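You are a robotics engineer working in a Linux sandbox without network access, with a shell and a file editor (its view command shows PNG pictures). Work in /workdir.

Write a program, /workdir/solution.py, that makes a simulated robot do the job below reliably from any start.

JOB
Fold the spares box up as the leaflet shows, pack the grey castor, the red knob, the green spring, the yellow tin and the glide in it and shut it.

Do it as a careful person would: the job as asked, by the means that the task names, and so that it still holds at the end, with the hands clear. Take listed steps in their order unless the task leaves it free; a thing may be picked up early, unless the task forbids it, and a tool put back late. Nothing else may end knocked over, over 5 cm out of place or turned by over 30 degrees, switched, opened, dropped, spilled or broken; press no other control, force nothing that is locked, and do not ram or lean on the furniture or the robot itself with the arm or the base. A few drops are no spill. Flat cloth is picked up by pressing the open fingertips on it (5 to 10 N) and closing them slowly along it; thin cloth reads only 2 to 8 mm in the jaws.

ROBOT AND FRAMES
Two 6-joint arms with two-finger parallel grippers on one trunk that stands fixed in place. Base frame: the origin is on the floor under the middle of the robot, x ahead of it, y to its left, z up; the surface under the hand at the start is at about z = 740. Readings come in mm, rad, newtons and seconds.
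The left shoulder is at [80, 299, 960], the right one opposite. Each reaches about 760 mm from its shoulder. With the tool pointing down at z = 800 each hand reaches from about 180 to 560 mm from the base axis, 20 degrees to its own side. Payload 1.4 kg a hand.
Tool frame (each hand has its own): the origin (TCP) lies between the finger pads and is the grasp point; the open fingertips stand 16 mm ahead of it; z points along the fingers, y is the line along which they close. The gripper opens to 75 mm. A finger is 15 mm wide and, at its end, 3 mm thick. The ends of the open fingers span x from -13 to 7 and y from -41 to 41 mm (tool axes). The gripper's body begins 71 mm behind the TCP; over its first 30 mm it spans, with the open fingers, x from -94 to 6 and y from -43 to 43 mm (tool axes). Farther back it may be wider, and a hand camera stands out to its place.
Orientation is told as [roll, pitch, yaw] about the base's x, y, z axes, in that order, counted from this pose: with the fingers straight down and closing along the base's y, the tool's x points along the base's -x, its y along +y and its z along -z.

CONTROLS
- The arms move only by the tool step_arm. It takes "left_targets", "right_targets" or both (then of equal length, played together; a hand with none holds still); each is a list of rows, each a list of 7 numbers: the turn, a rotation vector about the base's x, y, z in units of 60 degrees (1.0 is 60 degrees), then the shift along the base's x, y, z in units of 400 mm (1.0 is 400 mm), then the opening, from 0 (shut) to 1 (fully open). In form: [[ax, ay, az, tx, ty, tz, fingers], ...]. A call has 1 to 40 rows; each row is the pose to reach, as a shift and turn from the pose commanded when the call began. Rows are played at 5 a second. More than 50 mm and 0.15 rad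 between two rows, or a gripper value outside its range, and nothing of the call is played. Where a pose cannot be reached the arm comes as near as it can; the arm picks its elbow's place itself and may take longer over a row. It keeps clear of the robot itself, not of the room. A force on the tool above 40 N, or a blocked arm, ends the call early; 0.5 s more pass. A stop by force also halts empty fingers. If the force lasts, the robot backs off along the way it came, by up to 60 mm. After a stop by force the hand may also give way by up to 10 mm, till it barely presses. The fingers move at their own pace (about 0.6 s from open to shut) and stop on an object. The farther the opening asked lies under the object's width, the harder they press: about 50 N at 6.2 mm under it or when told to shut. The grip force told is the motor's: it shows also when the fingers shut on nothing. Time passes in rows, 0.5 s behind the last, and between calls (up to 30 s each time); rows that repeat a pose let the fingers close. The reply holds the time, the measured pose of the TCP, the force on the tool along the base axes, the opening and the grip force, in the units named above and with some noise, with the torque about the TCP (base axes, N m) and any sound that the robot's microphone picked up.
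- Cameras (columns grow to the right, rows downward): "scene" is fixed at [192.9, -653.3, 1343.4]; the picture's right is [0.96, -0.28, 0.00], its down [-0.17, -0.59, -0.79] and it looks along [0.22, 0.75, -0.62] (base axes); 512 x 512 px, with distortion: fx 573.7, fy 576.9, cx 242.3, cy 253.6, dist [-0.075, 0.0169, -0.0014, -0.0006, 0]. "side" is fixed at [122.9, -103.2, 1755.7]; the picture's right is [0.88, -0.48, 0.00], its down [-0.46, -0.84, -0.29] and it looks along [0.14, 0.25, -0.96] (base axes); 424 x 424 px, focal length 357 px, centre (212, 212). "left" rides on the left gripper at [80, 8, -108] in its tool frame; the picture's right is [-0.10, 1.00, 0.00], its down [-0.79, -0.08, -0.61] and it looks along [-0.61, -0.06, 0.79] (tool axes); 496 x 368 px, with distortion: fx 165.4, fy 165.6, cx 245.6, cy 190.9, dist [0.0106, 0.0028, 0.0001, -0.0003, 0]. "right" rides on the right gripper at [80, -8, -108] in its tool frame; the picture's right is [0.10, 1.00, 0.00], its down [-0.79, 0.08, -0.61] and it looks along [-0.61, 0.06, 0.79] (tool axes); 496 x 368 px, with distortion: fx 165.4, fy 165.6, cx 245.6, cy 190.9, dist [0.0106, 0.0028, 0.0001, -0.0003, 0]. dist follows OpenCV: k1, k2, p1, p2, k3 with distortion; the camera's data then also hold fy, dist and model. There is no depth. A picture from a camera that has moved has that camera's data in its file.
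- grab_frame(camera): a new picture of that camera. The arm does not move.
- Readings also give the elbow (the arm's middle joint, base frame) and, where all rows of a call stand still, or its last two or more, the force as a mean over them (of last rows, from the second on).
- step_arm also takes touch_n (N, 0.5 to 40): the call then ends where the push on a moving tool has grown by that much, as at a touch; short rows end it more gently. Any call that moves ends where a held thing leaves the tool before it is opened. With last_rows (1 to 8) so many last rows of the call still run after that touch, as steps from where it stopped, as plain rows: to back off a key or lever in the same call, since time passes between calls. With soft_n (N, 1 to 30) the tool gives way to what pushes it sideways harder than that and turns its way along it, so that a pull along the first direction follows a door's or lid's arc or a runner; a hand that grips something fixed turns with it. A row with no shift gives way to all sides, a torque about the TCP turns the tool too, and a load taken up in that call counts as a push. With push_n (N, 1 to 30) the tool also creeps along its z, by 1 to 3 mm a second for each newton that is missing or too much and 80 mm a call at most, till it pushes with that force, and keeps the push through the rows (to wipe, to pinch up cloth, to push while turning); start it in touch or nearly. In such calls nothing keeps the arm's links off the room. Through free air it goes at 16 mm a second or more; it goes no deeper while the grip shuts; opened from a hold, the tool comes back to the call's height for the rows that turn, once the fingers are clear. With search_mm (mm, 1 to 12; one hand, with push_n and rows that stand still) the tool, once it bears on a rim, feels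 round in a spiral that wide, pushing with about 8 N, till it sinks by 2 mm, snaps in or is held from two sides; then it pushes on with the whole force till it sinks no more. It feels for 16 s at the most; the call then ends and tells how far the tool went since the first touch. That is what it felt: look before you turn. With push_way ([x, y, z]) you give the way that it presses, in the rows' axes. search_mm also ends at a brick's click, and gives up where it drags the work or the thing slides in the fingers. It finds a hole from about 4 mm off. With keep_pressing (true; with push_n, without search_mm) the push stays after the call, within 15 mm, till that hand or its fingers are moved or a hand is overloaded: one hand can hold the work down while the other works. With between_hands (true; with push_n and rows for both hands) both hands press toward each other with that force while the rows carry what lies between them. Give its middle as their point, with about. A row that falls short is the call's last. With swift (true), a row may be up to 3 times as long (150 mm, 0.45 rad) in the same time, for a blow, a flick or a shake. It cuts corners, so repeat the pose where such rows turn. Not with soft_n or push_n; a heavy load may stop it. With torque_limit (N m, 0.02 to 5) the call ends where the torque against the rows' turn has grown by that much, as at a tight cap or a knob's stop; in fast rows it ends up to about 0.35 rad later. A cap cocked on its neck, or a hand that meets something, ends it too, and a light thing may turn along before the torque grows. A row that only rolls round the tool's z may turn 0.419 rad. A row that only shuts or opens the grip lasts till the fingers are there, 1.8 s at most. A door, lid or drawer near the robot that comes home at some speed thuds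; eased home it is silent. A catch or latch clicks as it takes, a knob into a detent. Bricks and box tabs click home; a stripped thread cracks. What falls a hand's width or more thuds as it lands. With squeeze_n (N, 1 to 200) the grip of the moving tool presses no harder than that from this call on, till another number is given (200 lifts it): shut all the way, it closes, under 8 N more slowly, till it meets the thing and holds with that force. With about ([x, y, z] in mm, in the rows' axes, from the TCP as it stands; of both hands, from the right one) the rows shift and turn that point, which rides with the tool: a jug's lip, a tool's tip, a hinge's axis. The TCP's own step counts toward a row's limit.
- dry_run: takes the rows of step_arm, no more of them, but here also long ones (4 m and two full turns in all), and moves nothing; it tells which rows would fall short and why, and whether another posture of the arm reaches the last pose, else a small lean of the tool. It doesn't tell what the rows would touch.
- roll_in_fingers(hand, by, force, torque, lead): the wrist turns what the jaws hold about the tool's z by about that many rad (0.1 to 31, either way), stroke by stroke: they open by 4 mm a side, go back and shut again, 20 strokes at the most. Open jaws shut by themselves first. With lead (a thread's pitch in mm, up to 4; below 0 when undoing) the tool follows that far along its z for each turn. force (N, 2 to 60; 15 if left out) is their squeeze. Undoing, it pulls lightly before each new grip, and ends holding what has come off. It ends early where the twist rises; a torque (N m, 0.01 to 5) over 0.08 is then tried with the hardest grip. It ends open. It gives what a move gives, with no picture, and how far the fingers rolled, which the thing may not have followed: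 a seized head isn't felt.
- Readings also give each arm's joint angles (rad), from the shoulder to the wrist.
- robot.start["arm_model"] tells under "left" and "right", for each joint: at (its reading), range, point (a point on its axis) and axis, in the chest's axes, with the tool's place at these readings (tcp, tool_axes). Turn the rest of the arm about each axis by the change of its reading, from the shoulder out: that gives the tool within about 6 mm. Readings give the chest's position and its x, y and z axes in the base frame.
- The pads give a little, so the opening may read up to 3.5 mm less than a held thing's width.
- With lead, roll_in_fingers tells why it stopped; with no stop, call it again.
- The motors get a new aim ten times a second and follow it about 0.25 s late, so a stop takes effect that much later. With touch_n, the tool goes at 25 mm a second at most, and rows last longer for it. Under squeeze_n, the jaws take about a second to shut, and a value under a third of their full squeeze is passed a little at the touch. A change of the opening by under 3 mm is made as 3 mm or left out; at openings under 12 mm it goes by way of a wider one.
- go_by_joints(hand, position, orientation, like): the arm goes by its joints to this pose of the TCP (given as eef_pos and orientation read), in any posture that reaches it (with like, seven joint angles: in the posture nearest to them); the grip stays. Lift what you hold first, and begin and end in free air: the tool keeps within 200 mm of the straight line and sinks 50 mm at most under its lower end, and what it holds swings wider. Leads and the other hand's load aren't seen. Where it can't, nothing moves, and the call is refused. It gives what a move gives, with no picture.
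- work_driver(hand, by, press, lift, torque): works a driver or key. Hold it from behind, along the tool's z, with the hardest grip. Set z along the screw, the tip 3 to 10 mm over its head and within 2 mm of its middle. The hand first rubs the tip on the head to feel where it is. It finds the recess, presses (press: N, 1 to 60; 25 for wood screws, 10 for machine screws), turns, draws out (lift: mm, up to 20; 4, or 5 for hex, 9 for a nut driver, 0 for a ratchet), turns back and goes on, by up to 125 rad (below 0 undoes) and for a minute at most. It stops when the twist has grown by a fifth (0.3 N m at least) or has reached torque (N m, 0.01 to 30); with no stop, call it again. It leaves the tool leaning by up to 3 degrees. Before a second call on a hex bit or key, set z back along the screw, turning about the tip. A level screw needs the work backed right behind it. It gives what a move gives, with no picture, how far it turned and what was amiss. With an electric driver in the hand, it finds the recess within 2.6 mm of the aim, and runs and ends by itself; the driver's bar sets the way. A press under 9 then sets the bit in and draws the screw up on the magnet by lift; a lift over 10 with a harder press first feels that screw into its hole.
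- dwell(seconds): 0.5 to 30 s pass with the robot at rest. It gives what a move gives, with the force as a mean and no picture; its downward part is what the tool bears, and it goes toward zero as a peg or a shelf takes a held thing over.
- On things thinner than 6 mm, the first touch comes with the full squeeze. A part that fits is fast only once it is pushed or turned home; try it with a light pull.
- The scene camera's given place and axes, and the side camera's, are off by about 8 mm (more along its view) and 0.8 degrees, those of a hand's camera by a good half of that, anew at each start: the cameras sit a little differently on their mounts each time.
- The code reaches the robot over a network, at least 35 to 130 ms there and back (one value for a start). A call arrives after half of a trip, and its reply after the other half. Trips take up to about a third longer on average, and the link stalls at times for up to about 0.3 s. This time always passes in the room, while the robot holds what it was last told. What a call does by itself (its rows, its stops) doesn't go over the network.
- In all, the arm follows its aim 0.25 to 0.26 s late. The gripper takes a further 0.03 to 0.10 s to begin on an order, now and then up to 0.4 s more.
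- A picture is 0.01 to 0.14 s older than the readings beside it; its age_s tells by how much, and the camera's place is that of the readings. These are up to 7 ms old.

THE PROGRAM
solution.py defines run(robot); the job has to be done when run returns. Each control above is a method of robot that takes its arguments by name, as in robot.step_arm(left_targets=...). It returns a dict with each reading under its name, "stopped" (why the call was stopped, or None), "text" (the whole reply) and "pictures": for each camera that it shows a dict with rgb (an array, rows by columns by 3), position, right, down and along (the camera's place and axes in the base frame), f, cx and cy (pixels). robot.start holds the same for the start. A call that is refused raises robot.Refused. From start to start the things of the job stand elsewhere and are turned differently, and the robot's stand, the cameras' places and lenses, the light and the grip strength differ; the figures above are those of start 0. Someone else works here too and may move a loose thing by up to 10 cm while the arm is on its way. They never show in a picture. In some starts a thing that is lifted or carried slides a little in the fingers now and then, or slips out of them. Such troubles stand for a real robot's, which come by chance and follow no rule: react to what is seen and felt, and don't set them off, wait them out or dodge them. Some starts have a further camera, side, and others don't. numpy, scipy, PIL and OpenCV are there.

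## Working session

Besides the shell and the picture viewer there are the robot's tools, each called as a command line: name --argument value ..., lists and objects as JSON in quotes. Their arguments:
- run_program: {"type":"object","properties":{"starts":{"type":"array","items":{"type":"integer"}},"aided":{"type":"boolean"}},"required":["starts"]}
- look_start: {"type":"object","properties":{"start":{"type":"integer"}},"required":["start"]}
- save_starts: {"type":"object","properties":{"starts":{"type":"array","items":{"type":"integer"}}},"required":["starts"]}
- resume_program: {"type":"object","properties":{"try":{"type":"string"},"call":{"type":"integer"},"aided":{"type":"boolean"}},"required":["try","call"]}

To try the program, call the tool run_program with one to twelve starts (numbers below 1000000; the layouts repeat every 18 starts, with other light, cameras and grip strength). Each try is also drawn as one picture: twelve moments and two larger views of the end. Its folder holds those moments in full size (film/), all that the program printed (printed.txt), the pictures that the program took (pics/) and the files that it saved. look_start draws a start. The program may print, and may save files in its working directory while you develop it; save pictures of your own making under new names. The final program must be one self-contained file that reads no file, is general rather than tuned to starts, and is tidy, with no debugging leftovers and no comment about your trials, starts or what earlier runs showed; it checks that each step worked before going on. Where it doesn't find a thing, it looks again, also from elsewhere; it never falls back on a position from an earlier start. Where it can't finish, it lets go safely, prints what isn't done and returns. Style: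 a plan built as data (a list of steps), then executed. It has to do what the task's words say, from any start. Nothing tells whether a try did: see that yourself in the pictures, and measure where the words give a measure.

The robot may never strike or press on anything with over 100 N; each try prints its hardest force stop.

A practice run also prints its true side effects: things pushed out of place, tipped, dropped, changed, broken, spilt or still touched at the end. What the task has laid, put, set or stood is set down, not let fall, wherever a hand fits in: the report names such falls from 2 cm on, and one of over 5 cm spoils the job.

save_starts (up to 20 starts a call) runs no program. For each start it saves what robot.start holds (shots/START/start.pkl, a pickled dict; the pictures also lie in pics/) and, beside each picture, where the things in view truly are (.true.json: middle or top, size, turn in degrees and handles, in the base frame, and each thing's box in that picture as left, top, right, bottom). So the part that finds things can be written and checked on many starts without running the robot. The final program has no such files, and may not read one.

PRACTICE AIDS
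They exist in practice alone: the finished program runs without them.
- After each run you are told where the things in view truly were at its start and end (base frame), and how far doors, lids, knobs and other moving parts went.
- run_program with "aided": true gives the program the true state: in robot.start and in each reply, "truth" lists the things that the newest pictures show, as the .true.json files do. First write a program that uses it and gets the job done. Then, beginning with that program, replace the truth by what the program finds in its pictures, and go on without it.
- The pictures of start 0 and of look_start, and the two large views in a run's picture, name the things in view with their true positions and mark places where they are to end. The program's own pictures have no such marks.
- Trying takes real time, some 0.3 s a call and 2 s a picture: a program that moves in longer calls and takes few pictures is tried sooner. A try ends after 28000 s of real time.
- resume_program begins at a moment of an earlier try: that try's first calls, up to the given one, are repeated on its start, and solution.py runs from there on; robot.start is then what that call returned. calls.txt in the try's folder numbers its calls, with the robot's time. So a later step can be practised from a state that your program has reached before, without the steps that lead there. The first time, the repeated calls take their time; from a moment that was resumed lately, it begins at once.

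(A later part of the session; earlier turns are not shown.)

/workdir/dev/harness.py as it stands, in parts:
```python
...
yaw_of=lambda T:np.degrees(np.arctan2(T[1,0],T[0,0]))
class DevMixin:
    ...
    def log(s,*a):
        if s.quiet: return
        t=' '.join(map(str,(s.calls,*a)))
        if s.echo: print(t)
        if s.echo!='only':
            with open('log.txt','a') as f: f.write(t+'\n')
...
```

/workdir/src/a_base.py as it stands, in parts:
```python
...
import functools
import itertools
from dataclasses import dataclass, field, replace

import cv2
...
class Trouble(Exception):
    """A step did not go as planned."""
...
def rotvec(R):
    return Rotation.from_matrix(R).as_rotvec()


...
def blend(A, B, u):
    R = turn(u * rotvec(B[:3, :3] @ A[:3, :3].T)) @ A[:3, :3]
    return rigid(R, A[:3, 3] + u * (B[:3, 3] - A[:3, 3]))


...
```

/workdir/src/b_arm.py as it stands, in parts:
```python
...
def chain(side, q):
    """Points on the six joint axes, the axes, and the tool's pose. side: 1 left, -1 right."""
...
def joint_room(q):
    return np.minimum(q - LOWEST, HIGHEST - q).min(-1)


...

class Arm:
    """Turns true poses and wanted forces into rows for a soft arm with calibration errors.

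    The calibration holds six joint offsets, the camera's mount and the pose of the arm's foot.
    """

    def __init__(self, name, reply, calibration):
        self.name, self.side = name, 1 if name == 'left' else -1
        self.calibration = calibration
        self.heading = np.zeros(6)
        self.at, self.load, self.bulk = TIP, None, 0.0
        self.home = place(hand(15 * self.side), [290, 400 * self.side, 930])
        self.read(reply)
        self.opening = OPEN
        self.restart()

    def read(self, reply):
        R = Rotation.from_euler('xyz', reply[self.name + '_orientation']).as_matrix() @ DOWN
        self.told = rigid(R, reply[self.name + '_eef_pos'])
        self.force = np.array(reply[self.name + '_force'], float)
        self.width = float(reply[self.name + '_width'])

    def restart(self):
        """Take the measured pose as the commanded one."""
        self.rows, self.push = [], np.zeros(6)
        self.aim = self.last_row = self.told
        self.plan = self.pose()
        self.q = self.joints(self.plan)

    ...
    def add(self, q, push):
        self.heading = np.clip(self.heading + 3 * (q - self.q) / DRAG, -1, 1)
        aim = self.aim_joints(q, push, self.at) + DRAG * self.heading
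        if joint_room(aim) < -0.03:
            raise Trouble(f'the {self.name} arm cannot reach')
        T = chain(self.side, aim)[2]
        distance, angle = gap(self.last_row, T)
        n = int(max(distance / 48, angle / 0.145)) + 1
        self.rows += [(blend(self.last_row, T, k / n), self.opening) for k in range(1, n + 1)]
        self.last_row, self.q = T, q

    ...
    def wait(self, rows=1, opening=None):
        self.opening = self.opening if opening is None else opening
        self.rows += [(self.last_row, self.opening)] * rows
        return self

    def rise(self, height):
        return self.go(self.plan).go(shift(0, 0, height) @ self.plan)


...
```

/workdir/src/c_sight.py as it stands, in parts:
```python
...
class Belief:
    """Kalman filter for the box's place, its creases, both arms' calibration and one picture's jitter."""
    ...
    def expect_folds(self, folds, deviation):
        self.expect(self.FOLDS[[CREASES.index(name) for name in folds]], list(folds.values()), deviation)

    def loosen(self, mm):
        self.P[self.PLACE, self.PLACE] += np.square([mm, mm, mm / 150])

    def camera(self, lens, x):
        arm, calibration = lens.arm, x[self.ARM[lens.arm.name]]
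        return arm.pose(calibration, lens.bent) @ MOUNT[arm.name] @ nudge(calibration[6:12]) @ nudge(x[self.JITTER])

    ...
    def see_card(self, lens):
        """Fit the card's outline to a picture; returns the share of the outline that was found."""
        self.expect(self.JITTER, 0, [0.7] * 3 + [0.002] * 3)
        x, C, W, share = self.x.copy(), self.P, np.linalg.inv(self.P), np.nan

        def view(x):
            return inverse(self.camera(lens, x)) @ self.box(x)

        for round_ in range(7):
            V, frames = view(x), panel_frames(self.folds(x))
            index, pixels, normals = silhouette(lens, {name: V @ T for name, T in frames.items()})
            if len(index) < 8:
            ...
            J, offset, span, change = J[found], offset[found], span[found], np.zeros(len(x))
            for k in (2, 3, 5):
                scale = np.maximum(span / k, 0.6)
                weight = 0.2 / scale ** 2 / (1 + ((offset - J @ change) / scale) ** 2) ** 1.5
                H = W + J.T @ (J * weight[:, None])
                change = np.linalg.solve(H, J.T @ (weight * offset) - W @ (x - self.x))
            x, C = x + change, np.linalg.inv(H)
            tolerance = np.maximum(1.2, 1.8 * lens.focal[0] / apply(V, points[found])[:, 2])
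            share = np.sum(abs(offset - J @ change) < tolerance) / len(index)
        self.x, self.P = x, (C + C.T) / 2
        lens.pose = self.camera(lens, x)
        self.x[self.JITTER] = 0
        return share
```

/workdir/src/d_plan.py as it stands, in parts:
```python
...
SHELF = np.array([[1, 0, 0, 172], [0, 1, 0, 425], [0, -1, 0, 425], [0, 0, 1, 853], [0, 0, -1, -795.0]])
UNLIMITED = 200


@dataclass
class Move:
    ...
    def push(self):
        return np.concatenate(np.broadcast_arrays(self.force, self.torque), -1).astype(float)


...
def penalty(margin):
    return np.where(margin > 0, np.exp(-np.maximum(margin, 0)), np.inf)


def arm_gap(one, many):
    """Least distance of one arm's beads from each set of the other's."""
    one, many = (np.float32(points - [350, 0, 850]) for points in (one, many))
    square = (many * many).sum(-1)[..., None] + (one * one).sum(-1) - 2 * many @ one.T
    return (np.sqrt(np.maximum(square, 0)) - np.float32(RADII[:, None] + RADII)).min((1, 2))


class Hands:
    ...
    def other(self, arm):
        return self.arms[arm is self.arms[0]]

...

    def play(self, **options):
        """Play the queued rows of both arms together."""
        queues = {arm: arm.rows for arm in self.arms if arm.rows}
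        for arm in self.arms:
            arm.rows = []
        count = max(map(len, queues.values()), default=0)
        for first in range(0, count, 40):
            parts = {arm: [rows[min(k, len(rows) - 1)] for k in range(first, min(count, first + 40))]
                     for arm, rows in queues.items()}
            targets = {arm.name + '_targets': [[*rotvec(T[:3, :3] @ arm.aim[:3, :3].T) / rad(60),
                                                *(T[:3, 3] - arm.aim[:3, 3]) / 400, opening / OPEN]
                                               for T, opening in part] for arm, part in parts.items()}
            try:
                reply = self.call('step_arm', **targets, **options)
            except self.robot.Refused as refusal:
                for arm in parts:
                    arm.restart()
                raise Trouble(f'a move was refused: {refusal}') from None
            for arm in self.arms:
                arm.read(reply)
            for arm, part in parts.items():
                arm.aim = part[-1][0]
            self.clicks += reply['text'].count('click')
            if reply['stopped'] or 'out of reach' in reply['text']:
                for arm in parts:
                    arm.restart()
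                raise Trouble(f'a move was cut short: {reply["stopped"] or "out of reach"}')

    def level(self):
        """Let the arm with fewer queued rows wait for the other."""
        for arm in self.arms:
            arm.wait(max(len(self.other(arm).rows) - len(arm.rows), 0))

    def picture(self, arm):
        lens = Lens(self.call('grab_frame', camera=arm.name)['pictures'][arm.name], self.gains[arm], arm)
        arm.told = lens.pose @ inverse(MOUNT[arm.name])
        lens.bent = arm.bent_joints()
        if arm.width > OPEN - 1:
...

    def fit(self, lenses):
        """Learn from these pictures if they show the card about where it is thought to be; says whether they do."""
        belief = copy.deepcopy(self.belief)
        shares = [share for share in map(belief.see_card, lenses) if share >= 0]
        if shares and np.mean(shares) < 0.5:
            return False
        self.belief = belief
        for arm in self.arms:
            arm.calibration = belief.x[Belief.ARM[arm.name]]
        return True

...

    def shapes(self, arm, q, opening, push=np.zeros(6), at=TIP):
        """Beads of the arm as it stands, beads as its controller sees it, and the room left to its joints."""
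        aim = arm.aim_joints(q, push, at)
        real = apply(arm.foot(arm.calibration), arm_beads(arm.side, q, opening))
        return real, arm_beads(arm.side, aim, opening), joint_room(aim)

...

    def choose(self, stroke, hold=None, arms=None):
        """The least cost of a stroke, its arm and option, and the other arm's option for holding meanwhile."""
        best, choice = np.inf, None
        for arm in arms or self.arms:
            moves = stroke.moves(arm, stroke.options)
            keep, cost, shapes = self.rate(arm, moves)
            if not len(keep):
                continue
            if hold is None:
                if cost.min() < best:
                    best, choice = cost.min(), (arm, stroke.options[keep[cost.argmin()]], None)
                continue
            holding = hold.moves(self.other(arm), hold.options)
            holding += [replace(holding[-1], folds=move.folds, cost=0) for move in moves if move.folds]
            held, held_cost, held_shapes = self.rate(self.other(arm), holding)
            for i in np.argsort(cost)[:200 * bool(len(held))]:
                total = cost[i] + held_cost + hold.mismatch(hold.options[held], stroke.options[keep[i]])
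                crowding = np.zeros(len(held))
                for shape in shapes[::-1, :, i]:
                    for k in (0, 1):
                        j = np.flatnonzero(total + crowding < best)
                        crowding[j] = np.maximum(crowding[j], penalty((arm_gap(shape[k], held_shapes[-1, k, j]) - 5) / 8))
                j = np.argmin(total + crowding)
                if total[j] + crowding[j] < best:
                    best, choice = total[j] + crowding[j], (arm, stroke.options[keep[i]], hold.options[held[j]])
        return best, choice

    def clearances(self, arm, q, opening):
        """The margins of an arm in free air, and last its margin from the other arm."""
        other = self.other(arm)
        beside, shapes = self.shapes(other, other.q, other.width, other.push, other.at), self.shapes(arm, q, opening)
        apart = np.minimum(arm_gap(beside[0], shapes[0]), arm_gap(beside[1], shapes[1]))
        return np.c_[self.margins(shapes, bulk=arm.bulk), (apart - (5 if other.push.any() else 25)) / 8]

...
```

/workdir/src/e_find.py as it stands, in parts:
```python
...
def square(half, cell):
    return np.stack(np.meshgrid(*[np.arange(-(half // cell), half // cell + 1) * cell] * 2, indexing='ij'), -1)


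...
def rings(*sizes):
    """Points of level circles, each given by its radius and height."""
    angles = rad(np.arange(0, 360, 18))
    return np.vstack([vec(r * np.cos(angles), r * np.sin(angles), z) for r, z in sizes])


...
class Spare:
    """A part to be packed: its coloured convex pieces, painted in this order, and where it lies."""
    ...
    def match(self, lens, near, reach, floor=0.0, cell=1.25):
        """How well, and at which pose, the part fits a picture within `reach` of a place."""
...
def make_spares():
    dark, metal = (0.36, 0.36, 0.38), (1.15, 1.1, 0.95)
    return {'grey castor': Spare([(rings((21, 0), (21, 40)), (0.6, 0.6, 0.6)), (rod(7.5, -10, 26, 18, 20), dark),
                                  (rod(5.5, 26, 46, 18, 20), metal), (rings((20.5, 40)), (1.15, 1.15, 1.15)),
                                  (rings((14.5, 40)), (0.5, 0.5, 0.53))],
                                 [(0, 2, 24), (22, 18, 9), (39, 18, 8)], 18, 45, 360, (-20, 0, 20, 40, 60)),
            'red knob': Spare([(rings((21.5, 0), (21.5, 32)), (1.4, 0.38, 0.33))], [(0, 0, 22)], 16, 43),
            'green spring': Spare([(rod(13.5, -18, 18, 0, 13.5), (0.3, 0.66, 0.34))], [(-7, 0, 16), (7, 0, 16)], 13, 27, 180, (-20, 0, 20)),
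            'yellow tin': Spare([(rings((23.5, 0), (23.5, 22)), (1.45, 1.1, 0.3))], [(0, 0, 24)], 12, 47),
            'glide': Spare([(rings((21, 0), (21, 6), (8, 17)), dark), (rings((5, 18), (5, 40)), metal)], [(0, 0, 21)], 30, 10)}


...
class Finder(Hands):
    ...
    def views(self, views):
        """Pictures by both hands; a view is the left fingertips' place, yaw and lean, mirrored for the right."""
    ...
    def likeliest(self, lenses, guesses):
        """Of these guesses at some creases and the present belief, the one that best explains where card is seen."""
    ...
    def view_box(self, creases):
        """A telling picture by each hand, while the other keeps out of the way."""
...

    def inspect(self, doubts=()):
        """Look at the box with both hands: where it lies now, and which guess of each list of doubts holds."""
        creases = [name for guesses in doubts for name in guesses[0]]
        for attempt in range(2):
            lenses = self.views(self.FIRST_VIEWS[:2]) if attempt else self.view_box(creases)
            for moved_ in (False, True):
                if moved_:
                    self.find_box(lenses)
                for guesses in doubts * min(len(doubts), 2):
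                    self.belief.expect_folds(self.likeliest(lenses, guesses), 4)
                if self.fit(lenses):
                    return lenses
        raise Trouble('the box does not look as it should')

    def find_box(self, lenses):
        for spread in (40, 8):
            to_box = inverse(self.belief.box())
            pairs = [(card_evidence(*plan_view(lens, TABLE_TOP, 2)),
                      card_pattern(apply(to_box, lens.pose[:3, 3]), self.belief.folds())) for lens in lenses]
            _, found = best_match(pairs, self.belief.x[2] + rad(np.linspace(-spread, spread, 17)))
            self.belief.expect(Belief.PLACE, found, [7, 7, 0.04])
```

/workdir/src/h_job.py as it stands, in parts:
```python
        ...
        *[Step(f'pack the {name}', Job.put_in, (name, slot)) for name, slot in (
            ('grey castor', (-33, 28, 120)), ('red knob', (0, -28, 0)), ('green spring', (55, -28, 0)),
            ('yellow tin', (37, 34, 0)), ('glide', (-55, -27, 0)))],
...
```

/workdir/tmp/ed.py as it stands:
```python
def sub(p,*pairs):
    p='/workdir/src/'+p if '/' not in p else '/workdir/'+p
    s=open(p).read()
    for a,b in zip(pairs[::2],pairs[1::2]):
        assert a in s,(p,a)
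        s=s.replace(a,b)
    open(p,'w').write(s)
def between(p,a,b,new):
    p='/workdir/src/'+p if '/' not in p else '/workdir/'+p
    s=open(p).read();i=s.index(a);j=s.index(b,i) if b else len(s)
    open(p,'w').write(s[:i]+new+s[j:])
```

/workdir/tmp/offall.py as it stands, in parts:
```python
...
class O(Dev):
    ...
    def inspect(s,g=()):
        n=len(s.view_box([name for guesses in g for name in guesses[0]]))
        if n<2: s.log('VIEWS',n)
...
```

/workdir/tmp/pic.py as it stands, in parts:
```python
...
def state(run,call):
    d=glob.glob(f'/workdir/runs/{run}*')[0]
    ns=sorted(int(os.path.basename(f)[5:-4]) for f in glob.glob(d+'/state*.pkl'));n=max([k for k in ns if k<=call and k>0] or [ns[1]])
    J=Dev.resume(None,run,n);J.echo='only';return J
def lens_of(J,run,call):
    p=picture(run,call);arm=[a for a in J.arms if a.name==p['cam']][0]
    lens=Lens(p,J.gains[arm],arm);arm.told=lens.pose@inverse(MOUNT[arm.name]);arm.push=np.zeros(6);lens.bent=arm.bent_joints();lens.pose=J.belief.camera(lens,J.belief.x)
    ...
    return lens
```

View /workdir/tmp/m.jpg

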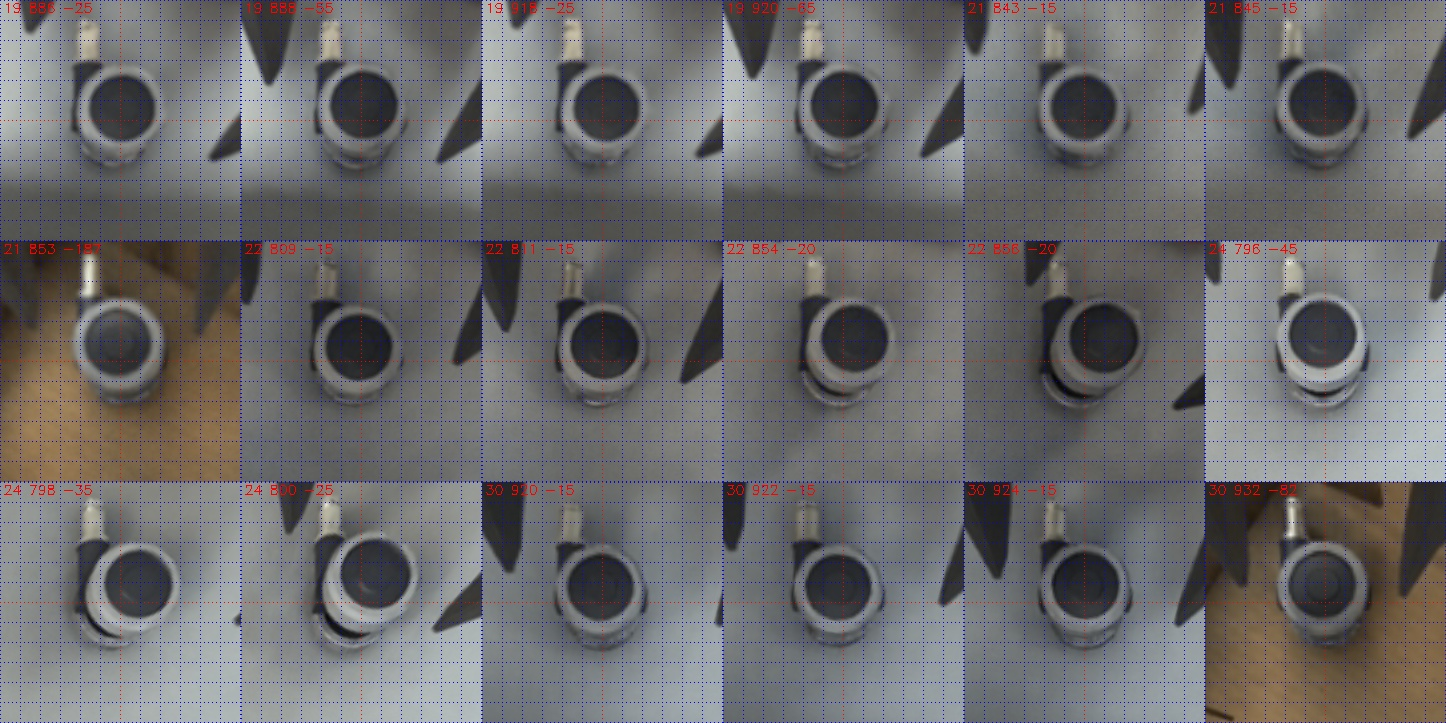

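```bash
cd /workdir/tmp; cat > c2.py <<'E'
from pic import *
import re
rows=[]
for d in sorted(glob.glob('/workdir/runs/062_*')):
    for l in open(d+'/log.txt'):
        m=re.match(r'(\d+) +sight grey castor .*\[ *(-?\d+) +(-?\d+)\]/(-?\d+) true .*\]/(-?\d+)',l)
        if m: rows.append((os.path.basename(d),*map(int,m.groups())))
data=[(lens_of(state(r[0],r[1]),r[0],r[1]),r) for r in rows]
def castor(dark=(0.36,0.36,0.38),metal=(1.15,1.1,0.95),side=.6,rim=1.15,disc=.5,r=20.5,y=15.5):
    return Spare([(rings((r,0),(r,40)),(side,)*3),(rod(6.5,-5,29,y,20),dark),(rod(5,29,50,y,20),metal),(rings((r-.5,40)),(rim,)*3),(rings((14,40)),(disc,disc,disc*1.06))],[(0,0,22)],18,45,360)
for kw in ({},dict(side=.8),dict(side=.8,disc=.4),dict(side=.8,disc=.4,metal=(1.25,1.18,.9)),dict(side=.85,disc=.38,metal=(1.25,1.18,.9),r=19.5,rim=1.1)):
    S=castor(**kw);out=[]
    for lens,(run,call,x,y,yaw,true) in data:
        s,p=S.match(lens,np.array([x,y]),20,3*(true>100));out.append((s,(yaw_of(p)-true+180)%360-180))
    print(kw,'%.2f'%np.mean([o[0] for o in out]),'%.2f'%min(o[0] for o in out),[round(o[1]) for o in out])
E
python3 c2.py
```

```text
{} 0.82 0.71 [-15, -15, -5, -15, -5, -5, -177, -5, -5, -10, -10, -5, -5, -5, -5, -5, -5, -112]
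{'side': 0.8} 0.84 0.71 [-15, -45, -5, -15, -5, -5, -177, -5, -5, -10, -10, -5, -5, -5, -5, -5, -5, -102]
{'side': 0.8, 'disc': 0.4} 0.85 0.70 [-5, -5, -5, -5, -5, -5, -177, -5, -5, 0, 0, -5, -5, -5, -5, -5, -5, 178]
{'side': 0.8, 'disc': 0.4, 'metal': (1.25, 1.18, 0.9)} 0.85 0.71 [-5, -5, -5, -5, -5, -5, -177, -5, -5, 0, 0, -5, -5, -5, -5, -5, -5, 178]
{'side': 0.85, 'disc': 0.38, 'metal': (1.25, 1.18, 0.9), 'r': 19.5, 'rim': 1.1} 0.83 0.68 [-5, -5, -5, -15, -5, -5, -177, -5, -5, 0, 0, -5, -5, -5, -5, -5, -5, 168]
```

```bash
cd /workdir; rm -rf /tmp/src_bak2; cp -r src /tmp/src_bak2; cat tmp/ed.py; cat > tmp/p1.py <<'E'
from ed import *
A,B,C,D,EF,EM,F,G,H=['/workdir/src/'+n+'.py' for n in 'a_base b_arm c_sight d_plan e_find e_move f_fold g_lid h_job'.split()]
sub(A,'import itertools\n','import itertools\nimport re\n')
# ---- arm
sub(B,'''class Arm:
''','''def rows_to(A, B):
    """The poses of the fewest rows that lead from one pose to another."""
    distance, angle = gap(A, B)
    n = int(max(distance / 48, angle / 0.145)) + 1
    return [blend(A, B, k / n) for k in range(1, n + 1)]


class Arm:
''','''        self.opening = OPEN
        self.restart()
''','''        self.opening, self.aim = OPEN, self.told
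        self.restart()
''','''        """Take the measured pose as the commanded one."""
        self.rows, self.push = [], np.zeros(6)
        self.aim = self.last_row = self.told
''','''        """Drop the queued rows and plan on from where the tool is."""
        self.rows, self.push, self.last_row = [], np.zeros(6), self.aim
''')
between(B,"        if joint_room(aim) < -0.03:","        self.last_row, self.q = T, q",'''        T = chain(self.side, np.clip(aim, LOWEST - 0.025, HIGHEST + 0.025))[2]
        self.rows += [(row, self.opening) for row in rows_to(self.last_row, T)]
''')
sub(B,'''    def rise(self, height):''','''    def targets(self):
        return [[*rotvec(T[:3, :3] @ self.aim[:3, :3].T) / rad(60), *(T[:3, 3] - self.aim[:3, 3]) / 400, opening / OPEN]
                for T, opening in self.rows[:40]]

    def played(self, count, short=(0, 0)):
        """Take rows off the queue, the last of which fell short by this distance and angle."""
        before, last = [self.aim, *[T for T, _ in self.rows]][count - 1:count + 1]
        self.aim = blend(last, before, min(1, np.max(np.divide(short, np.maximum(gap(before, last), (1, 0.02))))))
        self.rows = self.rows[count:]

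    def rise(self, height):''')
# ---- sight
sub(C,'''    def loosen(self, mm):
        self.P[self.PLACE, self.PLACE] += np.square([mm, mm, mm / 150])
''','''    def loosen(self, mm):
        """Allow for the box having been nudged, and its bent creases with it."""
        bent = self.FOLDS[abs(self.x[self.FOLDS]) > 3]
        self.P[self.PLACE, self.PLACE] += np.square([mm, mm, mm / 120])
        self.P[bent, bent] = np.maximum(self.P[bent, bent], min(0.4 * mm, 4) ** 2)
''','''returns the share of the outline that was found."""''','''returns the share of it that was found, and the camera's pose."""''',
'np.linalg.inv(self.P), np.nan','np.linalg.inv(self.P), 0.8',
"share = np.sum(abs(offset - J @ change) < tolerance) / len(index)","share = (np.sum(abs(offset - J @ change) < tolerance) + 8) / (len(index) + 10)",
'''        self.x, self.P = x, (C + C.T) / 2
        lens.pose = self.camera(lens, x)
        self.x[self.JITTER] = 0
        return share
''','''        self.x, self.P, pose = x, (C + C.T) / 2, self.camera(lens, x)
        self.x[self.JITTER] = 0
        return share, pose

    def fitted(self, lenses):
        """A copy fitted to these pictures, loosened first if that helps: the share found, the copy, the cameras' poses."""
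        fits = []
        for slack in (0, 8):
            belief = copy.deepcopy(self)
            belief.loosen(slack)
            shares, poses = zip(*map(belief.see_card, lenses))
            fits.append(((np.mean(shares) + min(shares)) / 2 - slack / 120, belief, poses))
            if fits[-1][0] > 0.75:
                break
        return max(fits, key=lambda fit: fit[0])
''')
# ---- plan
between(D,'''    def play(self, **options):''','''    def level(self):''','''    def play(self, **options):
        """Play the queued rows of both arms together, and go on past harmless hitches."""
        hitches = 0
        while any(arm.rows for arm in self.arms):
            trouble, harm = self.play_some(options)
            hitches += harm
            if hitches >= 1:
                for arm in self.arms:
                    arm.restart()
                raise Trouble(f'a move was cut short: {trouble}')

    def play_some(self, options):
        """One call of step_arm; returns what cut it short, if anything did, and how bad that is, from 0 to 1."""
        busy = [arm for arm in self.arms if arm.rows]
        for arm in busy:
            arm.rows[:1] = [(T, arm.rows[0][1]) for T in rows_to(arm.aim, arm.rows[0][0])]
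        count = max(len(arm.rows) for arm in busy)
        try:
            reply = self.call('step_arm', **{arm.name + '_targets': arm.wait(count - len(arm.rows)).targets() for arm in busy},
                              **options)
        except self.robot.Refused as refusal:
            return refusal, 1
        self.clicks += reply['text'].count('click')
        stop, shorts = reply['stopped'] or '', SHORT_ROW.findall(reply['text'])
        last = min(count, 40, *map(int, re.findall(r'in row (\\d+)', stop)), *[int(short[1]) for short in shorts])
        shorts = {name: (float(mm or 30), float(angle or 0.1)) for name, _, mm, angle in shorts}
        for arm in self.arms:
            arm.read(reply)
            if stop:
                arm.aim, arm.rows = arm.told, arm.wait(1).rows[last - 1 if arm in busy else 0:]
            elif arm in busy:
                arm.played(last, shorts.get(arm.name, (0, 0)))
        if stop:
            return stop, 0.25 if 'left the tool' in stop and not any(arm.load for arm in self.arms) else 1
        return 'out of reach', sum(0.05 + mm / 100 + angle for mm, angle in shorts.values())

''')
sub(D,'UNLIMITED = 200\n','''UNLIMITED = 200
SHORT_ROW = re.compile(r'(left|right) hand out of reach[^:]*: row (\\d+)(?:.*?short by ([\\d.]+) mm and ([\\d.]+) rad)?')
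''')
between(D,'''    def fit(self, lenses):''','''    def shapes(self''','''    def adopt(self, lenses, share, belief, poses, least=0.45):
        """Take over a fit if it found enough of the card's outline; says whether it did."""
        if share >= least:
            self.belief = belief
            for lens, pose in zip(lenses, poses):
                lens.pose = pose
            for arm in self.arms:
                arm.calibration = belief.x[Belief.ARM[arm.name]]
        return share >= least

    def fit(self, lenses):
        return self.adopt(lenses, *self.belief.fitted(lenses))

    def look(self, arm):
        """Correct the belief by a picture; only an outline that is nowhere near it is a trouble."""
        lens = self.picture(arm)
        fit = self.belief.fitted([lens])
        if not self.adopt([lens], *fit) and fit[0] < 0.3:
            raise Trouble('the box is not where it was')

''')
sub(D,'''    def choose(self, stroke, hold=None, arms=None):
        """The least cost of a stroke, its arm and option, and the other arm's option for holding meanwhile."""
''','''    def present(self, arm):
        return self.shapes(arm, arm.q, arm.width, arm.push, arm.at)

    def choose(self, stroke, hold=None, arms=None):
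        """The least cost of a stroke, its arm and option, and the other arm's option for holding meanwhile."""
''','''            if hold is None:
''','''            if hold is None:
                if arms and self.other(arm).push.any():
                    beside = self.present(self.other(arm))
                    cost += penalty((np.min([arm_gap(beside[k], shape[k]) for shape in shapes for k in (0, 1)], 0) - 5) / 8)
''',"beside, shapes = self.shapes(other, other.q, other.width, other.push, other.at), self.shapes(arm, q, opening)",
"beside, shapes = self.present(other), self.shapes(arm, q, opening)")
# ---- find
between(EF,"    return {'grey castor'","            'red knob'",'''    return {'grey castor': Spare([(rings((20.5, 0), (20.5, 40)), (0.8, 0.8, 0.8)), (rod(6.5, -5, 29, 15.5, 20), dark),
                                  (rod(5, 29, 50, 15.5, 20), metal), (rings((20, 40)), (1.15, 1.15, 1.15)),
                                  (rings((14, 40)), (0.4, 0.4, 0.42))],
                                 [(0, 1, 22), (24, 15.5, 8), (43, 15.5, 7)], 18, 44, 360, (-20, 0, 20, 40, 60)),
''')
between(EF,'''    def inspect(self, doubts=()):''','''    def find_box(self''','''    def inspect(self, doubts=()):
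        """Look at the box with both hands: where it lies now, and which guess of each list of doubts holds."""
        prior = self.belief
        for least in (0.6, 0.45):
            lenses = self.view_box([name for guesses in doubts for name in guesses[0]]) if least > 0.5 else self.views(self.FIRST_VIEWS)
            fits = []
            for lost in (False, True):
                self.belief = copy.deepcopy(prior)
                if lost:
                    self.find_box(lenses)
                for guesses in doubts * min(len(doubts), 2):
                    self.belief.expect_folds(self.likeliest(lenses, guesses), 4)
                fits.append(self.belief.fitted(lenses))
                if fits[-1][0] > 0.75:
                    break
            self.belief = prior
            if self.adopt(lenses, *max(fits, key=lambda fit: fit[0]), least):
                return
        raise Trouble('the box does not look as it should')

''')
E
cd tmp && python3 p1.py && grep -n 'hitches\|def level' ../src/d_plan.py | head
```

```text
def sub(p,*pairs):
    p='/workdir/src/'+p if '/' not in p else '/workdir/'+p
    s=open(p).read()
    for a,b in zip(pairs[::2],pairs[1::2]):
        assert a in s,(p,a)
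        s=s.replace(a,b)
    open(p,'w').write(s)
def between(p,a,b,new):
    p='/workdir/src/'+p if '/' not in p else '/workdir/'+p
    s=open(p).read();i=s.index(a);j=s.index(b,i) if b else len(s)
    open(p,'w').write(s[:i]+new+s[j:])Traceback (most recent call last):
  File "/workdir/tmp/p1.py", line 3, in <module>
    sub(A,'import itertools\n','import itertools\nimport re\n')
    ~~~^^^^^^^^^^^^^^^^^^^^^^^^^^^^^^^^^^^^^^^^^^^^^^^^^^^^^^^^
  File "/workdir/tmp/ed.py", line 3, in sub
    s=open(p).read()
      ~~~~^^^
FileNotFoundError: [Errno 2] No such file or directory: '/workdir//workdir/src/a_base.py'
```

```bash
cd /workdir && wc -l src/*.py dev/harness.py tmp/p1.py tmp/ed.py && cat tmp/ed.py && head -20 tmp/p1.py
```

```text
   208 src/a_base.py
   215 src/b_arm.py
   247 src/c_sight.py
   262 src/d_plan.py
   306 src/e_find.py
   333 src/e_move.py
   298 src/f_fold.py
   137 src/g_lid.py
   209 src/h_job.py
   154 dev/harness.py
   171 tmp/p1.py
    11 tmp/ed.py
  2551 total
def sub(p,*pairs):
    p='/workdir/src/'+p if '/' not in p else '/workdir/'+p
    s=open(p).read()
    for a,b in zip(pairs[::2],pairs[1::2]):
        assert a in s,(p,a)
        s=s.replace(a,b)
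    open(p,'w').write(s)
def between(p,a,b,new):
    p='/workdir/src/'+p if '/' not in p else '/workdir/'+p
    s=open(p).read();i=s.index(a);j=s.index(b,i) if b else len(s)
    open(p,'w').write(s[:i]+new+s[j:])
from ed import *
A,B,C,D,EF,EM,F,G,H=['/workdir/src/'+n+'.py' for n in 'a_base b_arm c_sight d_plan e_find e_move f_fold g_lid h_job'.split()]
sub(A,'import itertools\n','import itertools\nimport re\n')
# ---- arm
sub(B,'''class Arm:
''','''def rows_to(A, B):
    """The poses of the fewest rows that lead from one pose to another."""
    distance, angle = gap(A, B)
    n = int(max(distance / 48, angle / 0.145)) + 1
    return [blend(A, B, k / n) for k in range(1, n + 1)]


class Arm:
''','''        self.opening = OPEN
        self.restart()
''','''        self.opening, self.aim = OPEN, self.told
        self.restart()
''','''        """Take the measured pose as the commanded one."""
        self.rows, self.push = [], np.zeros(6)
        self.aim = self.last_row = self.told
```

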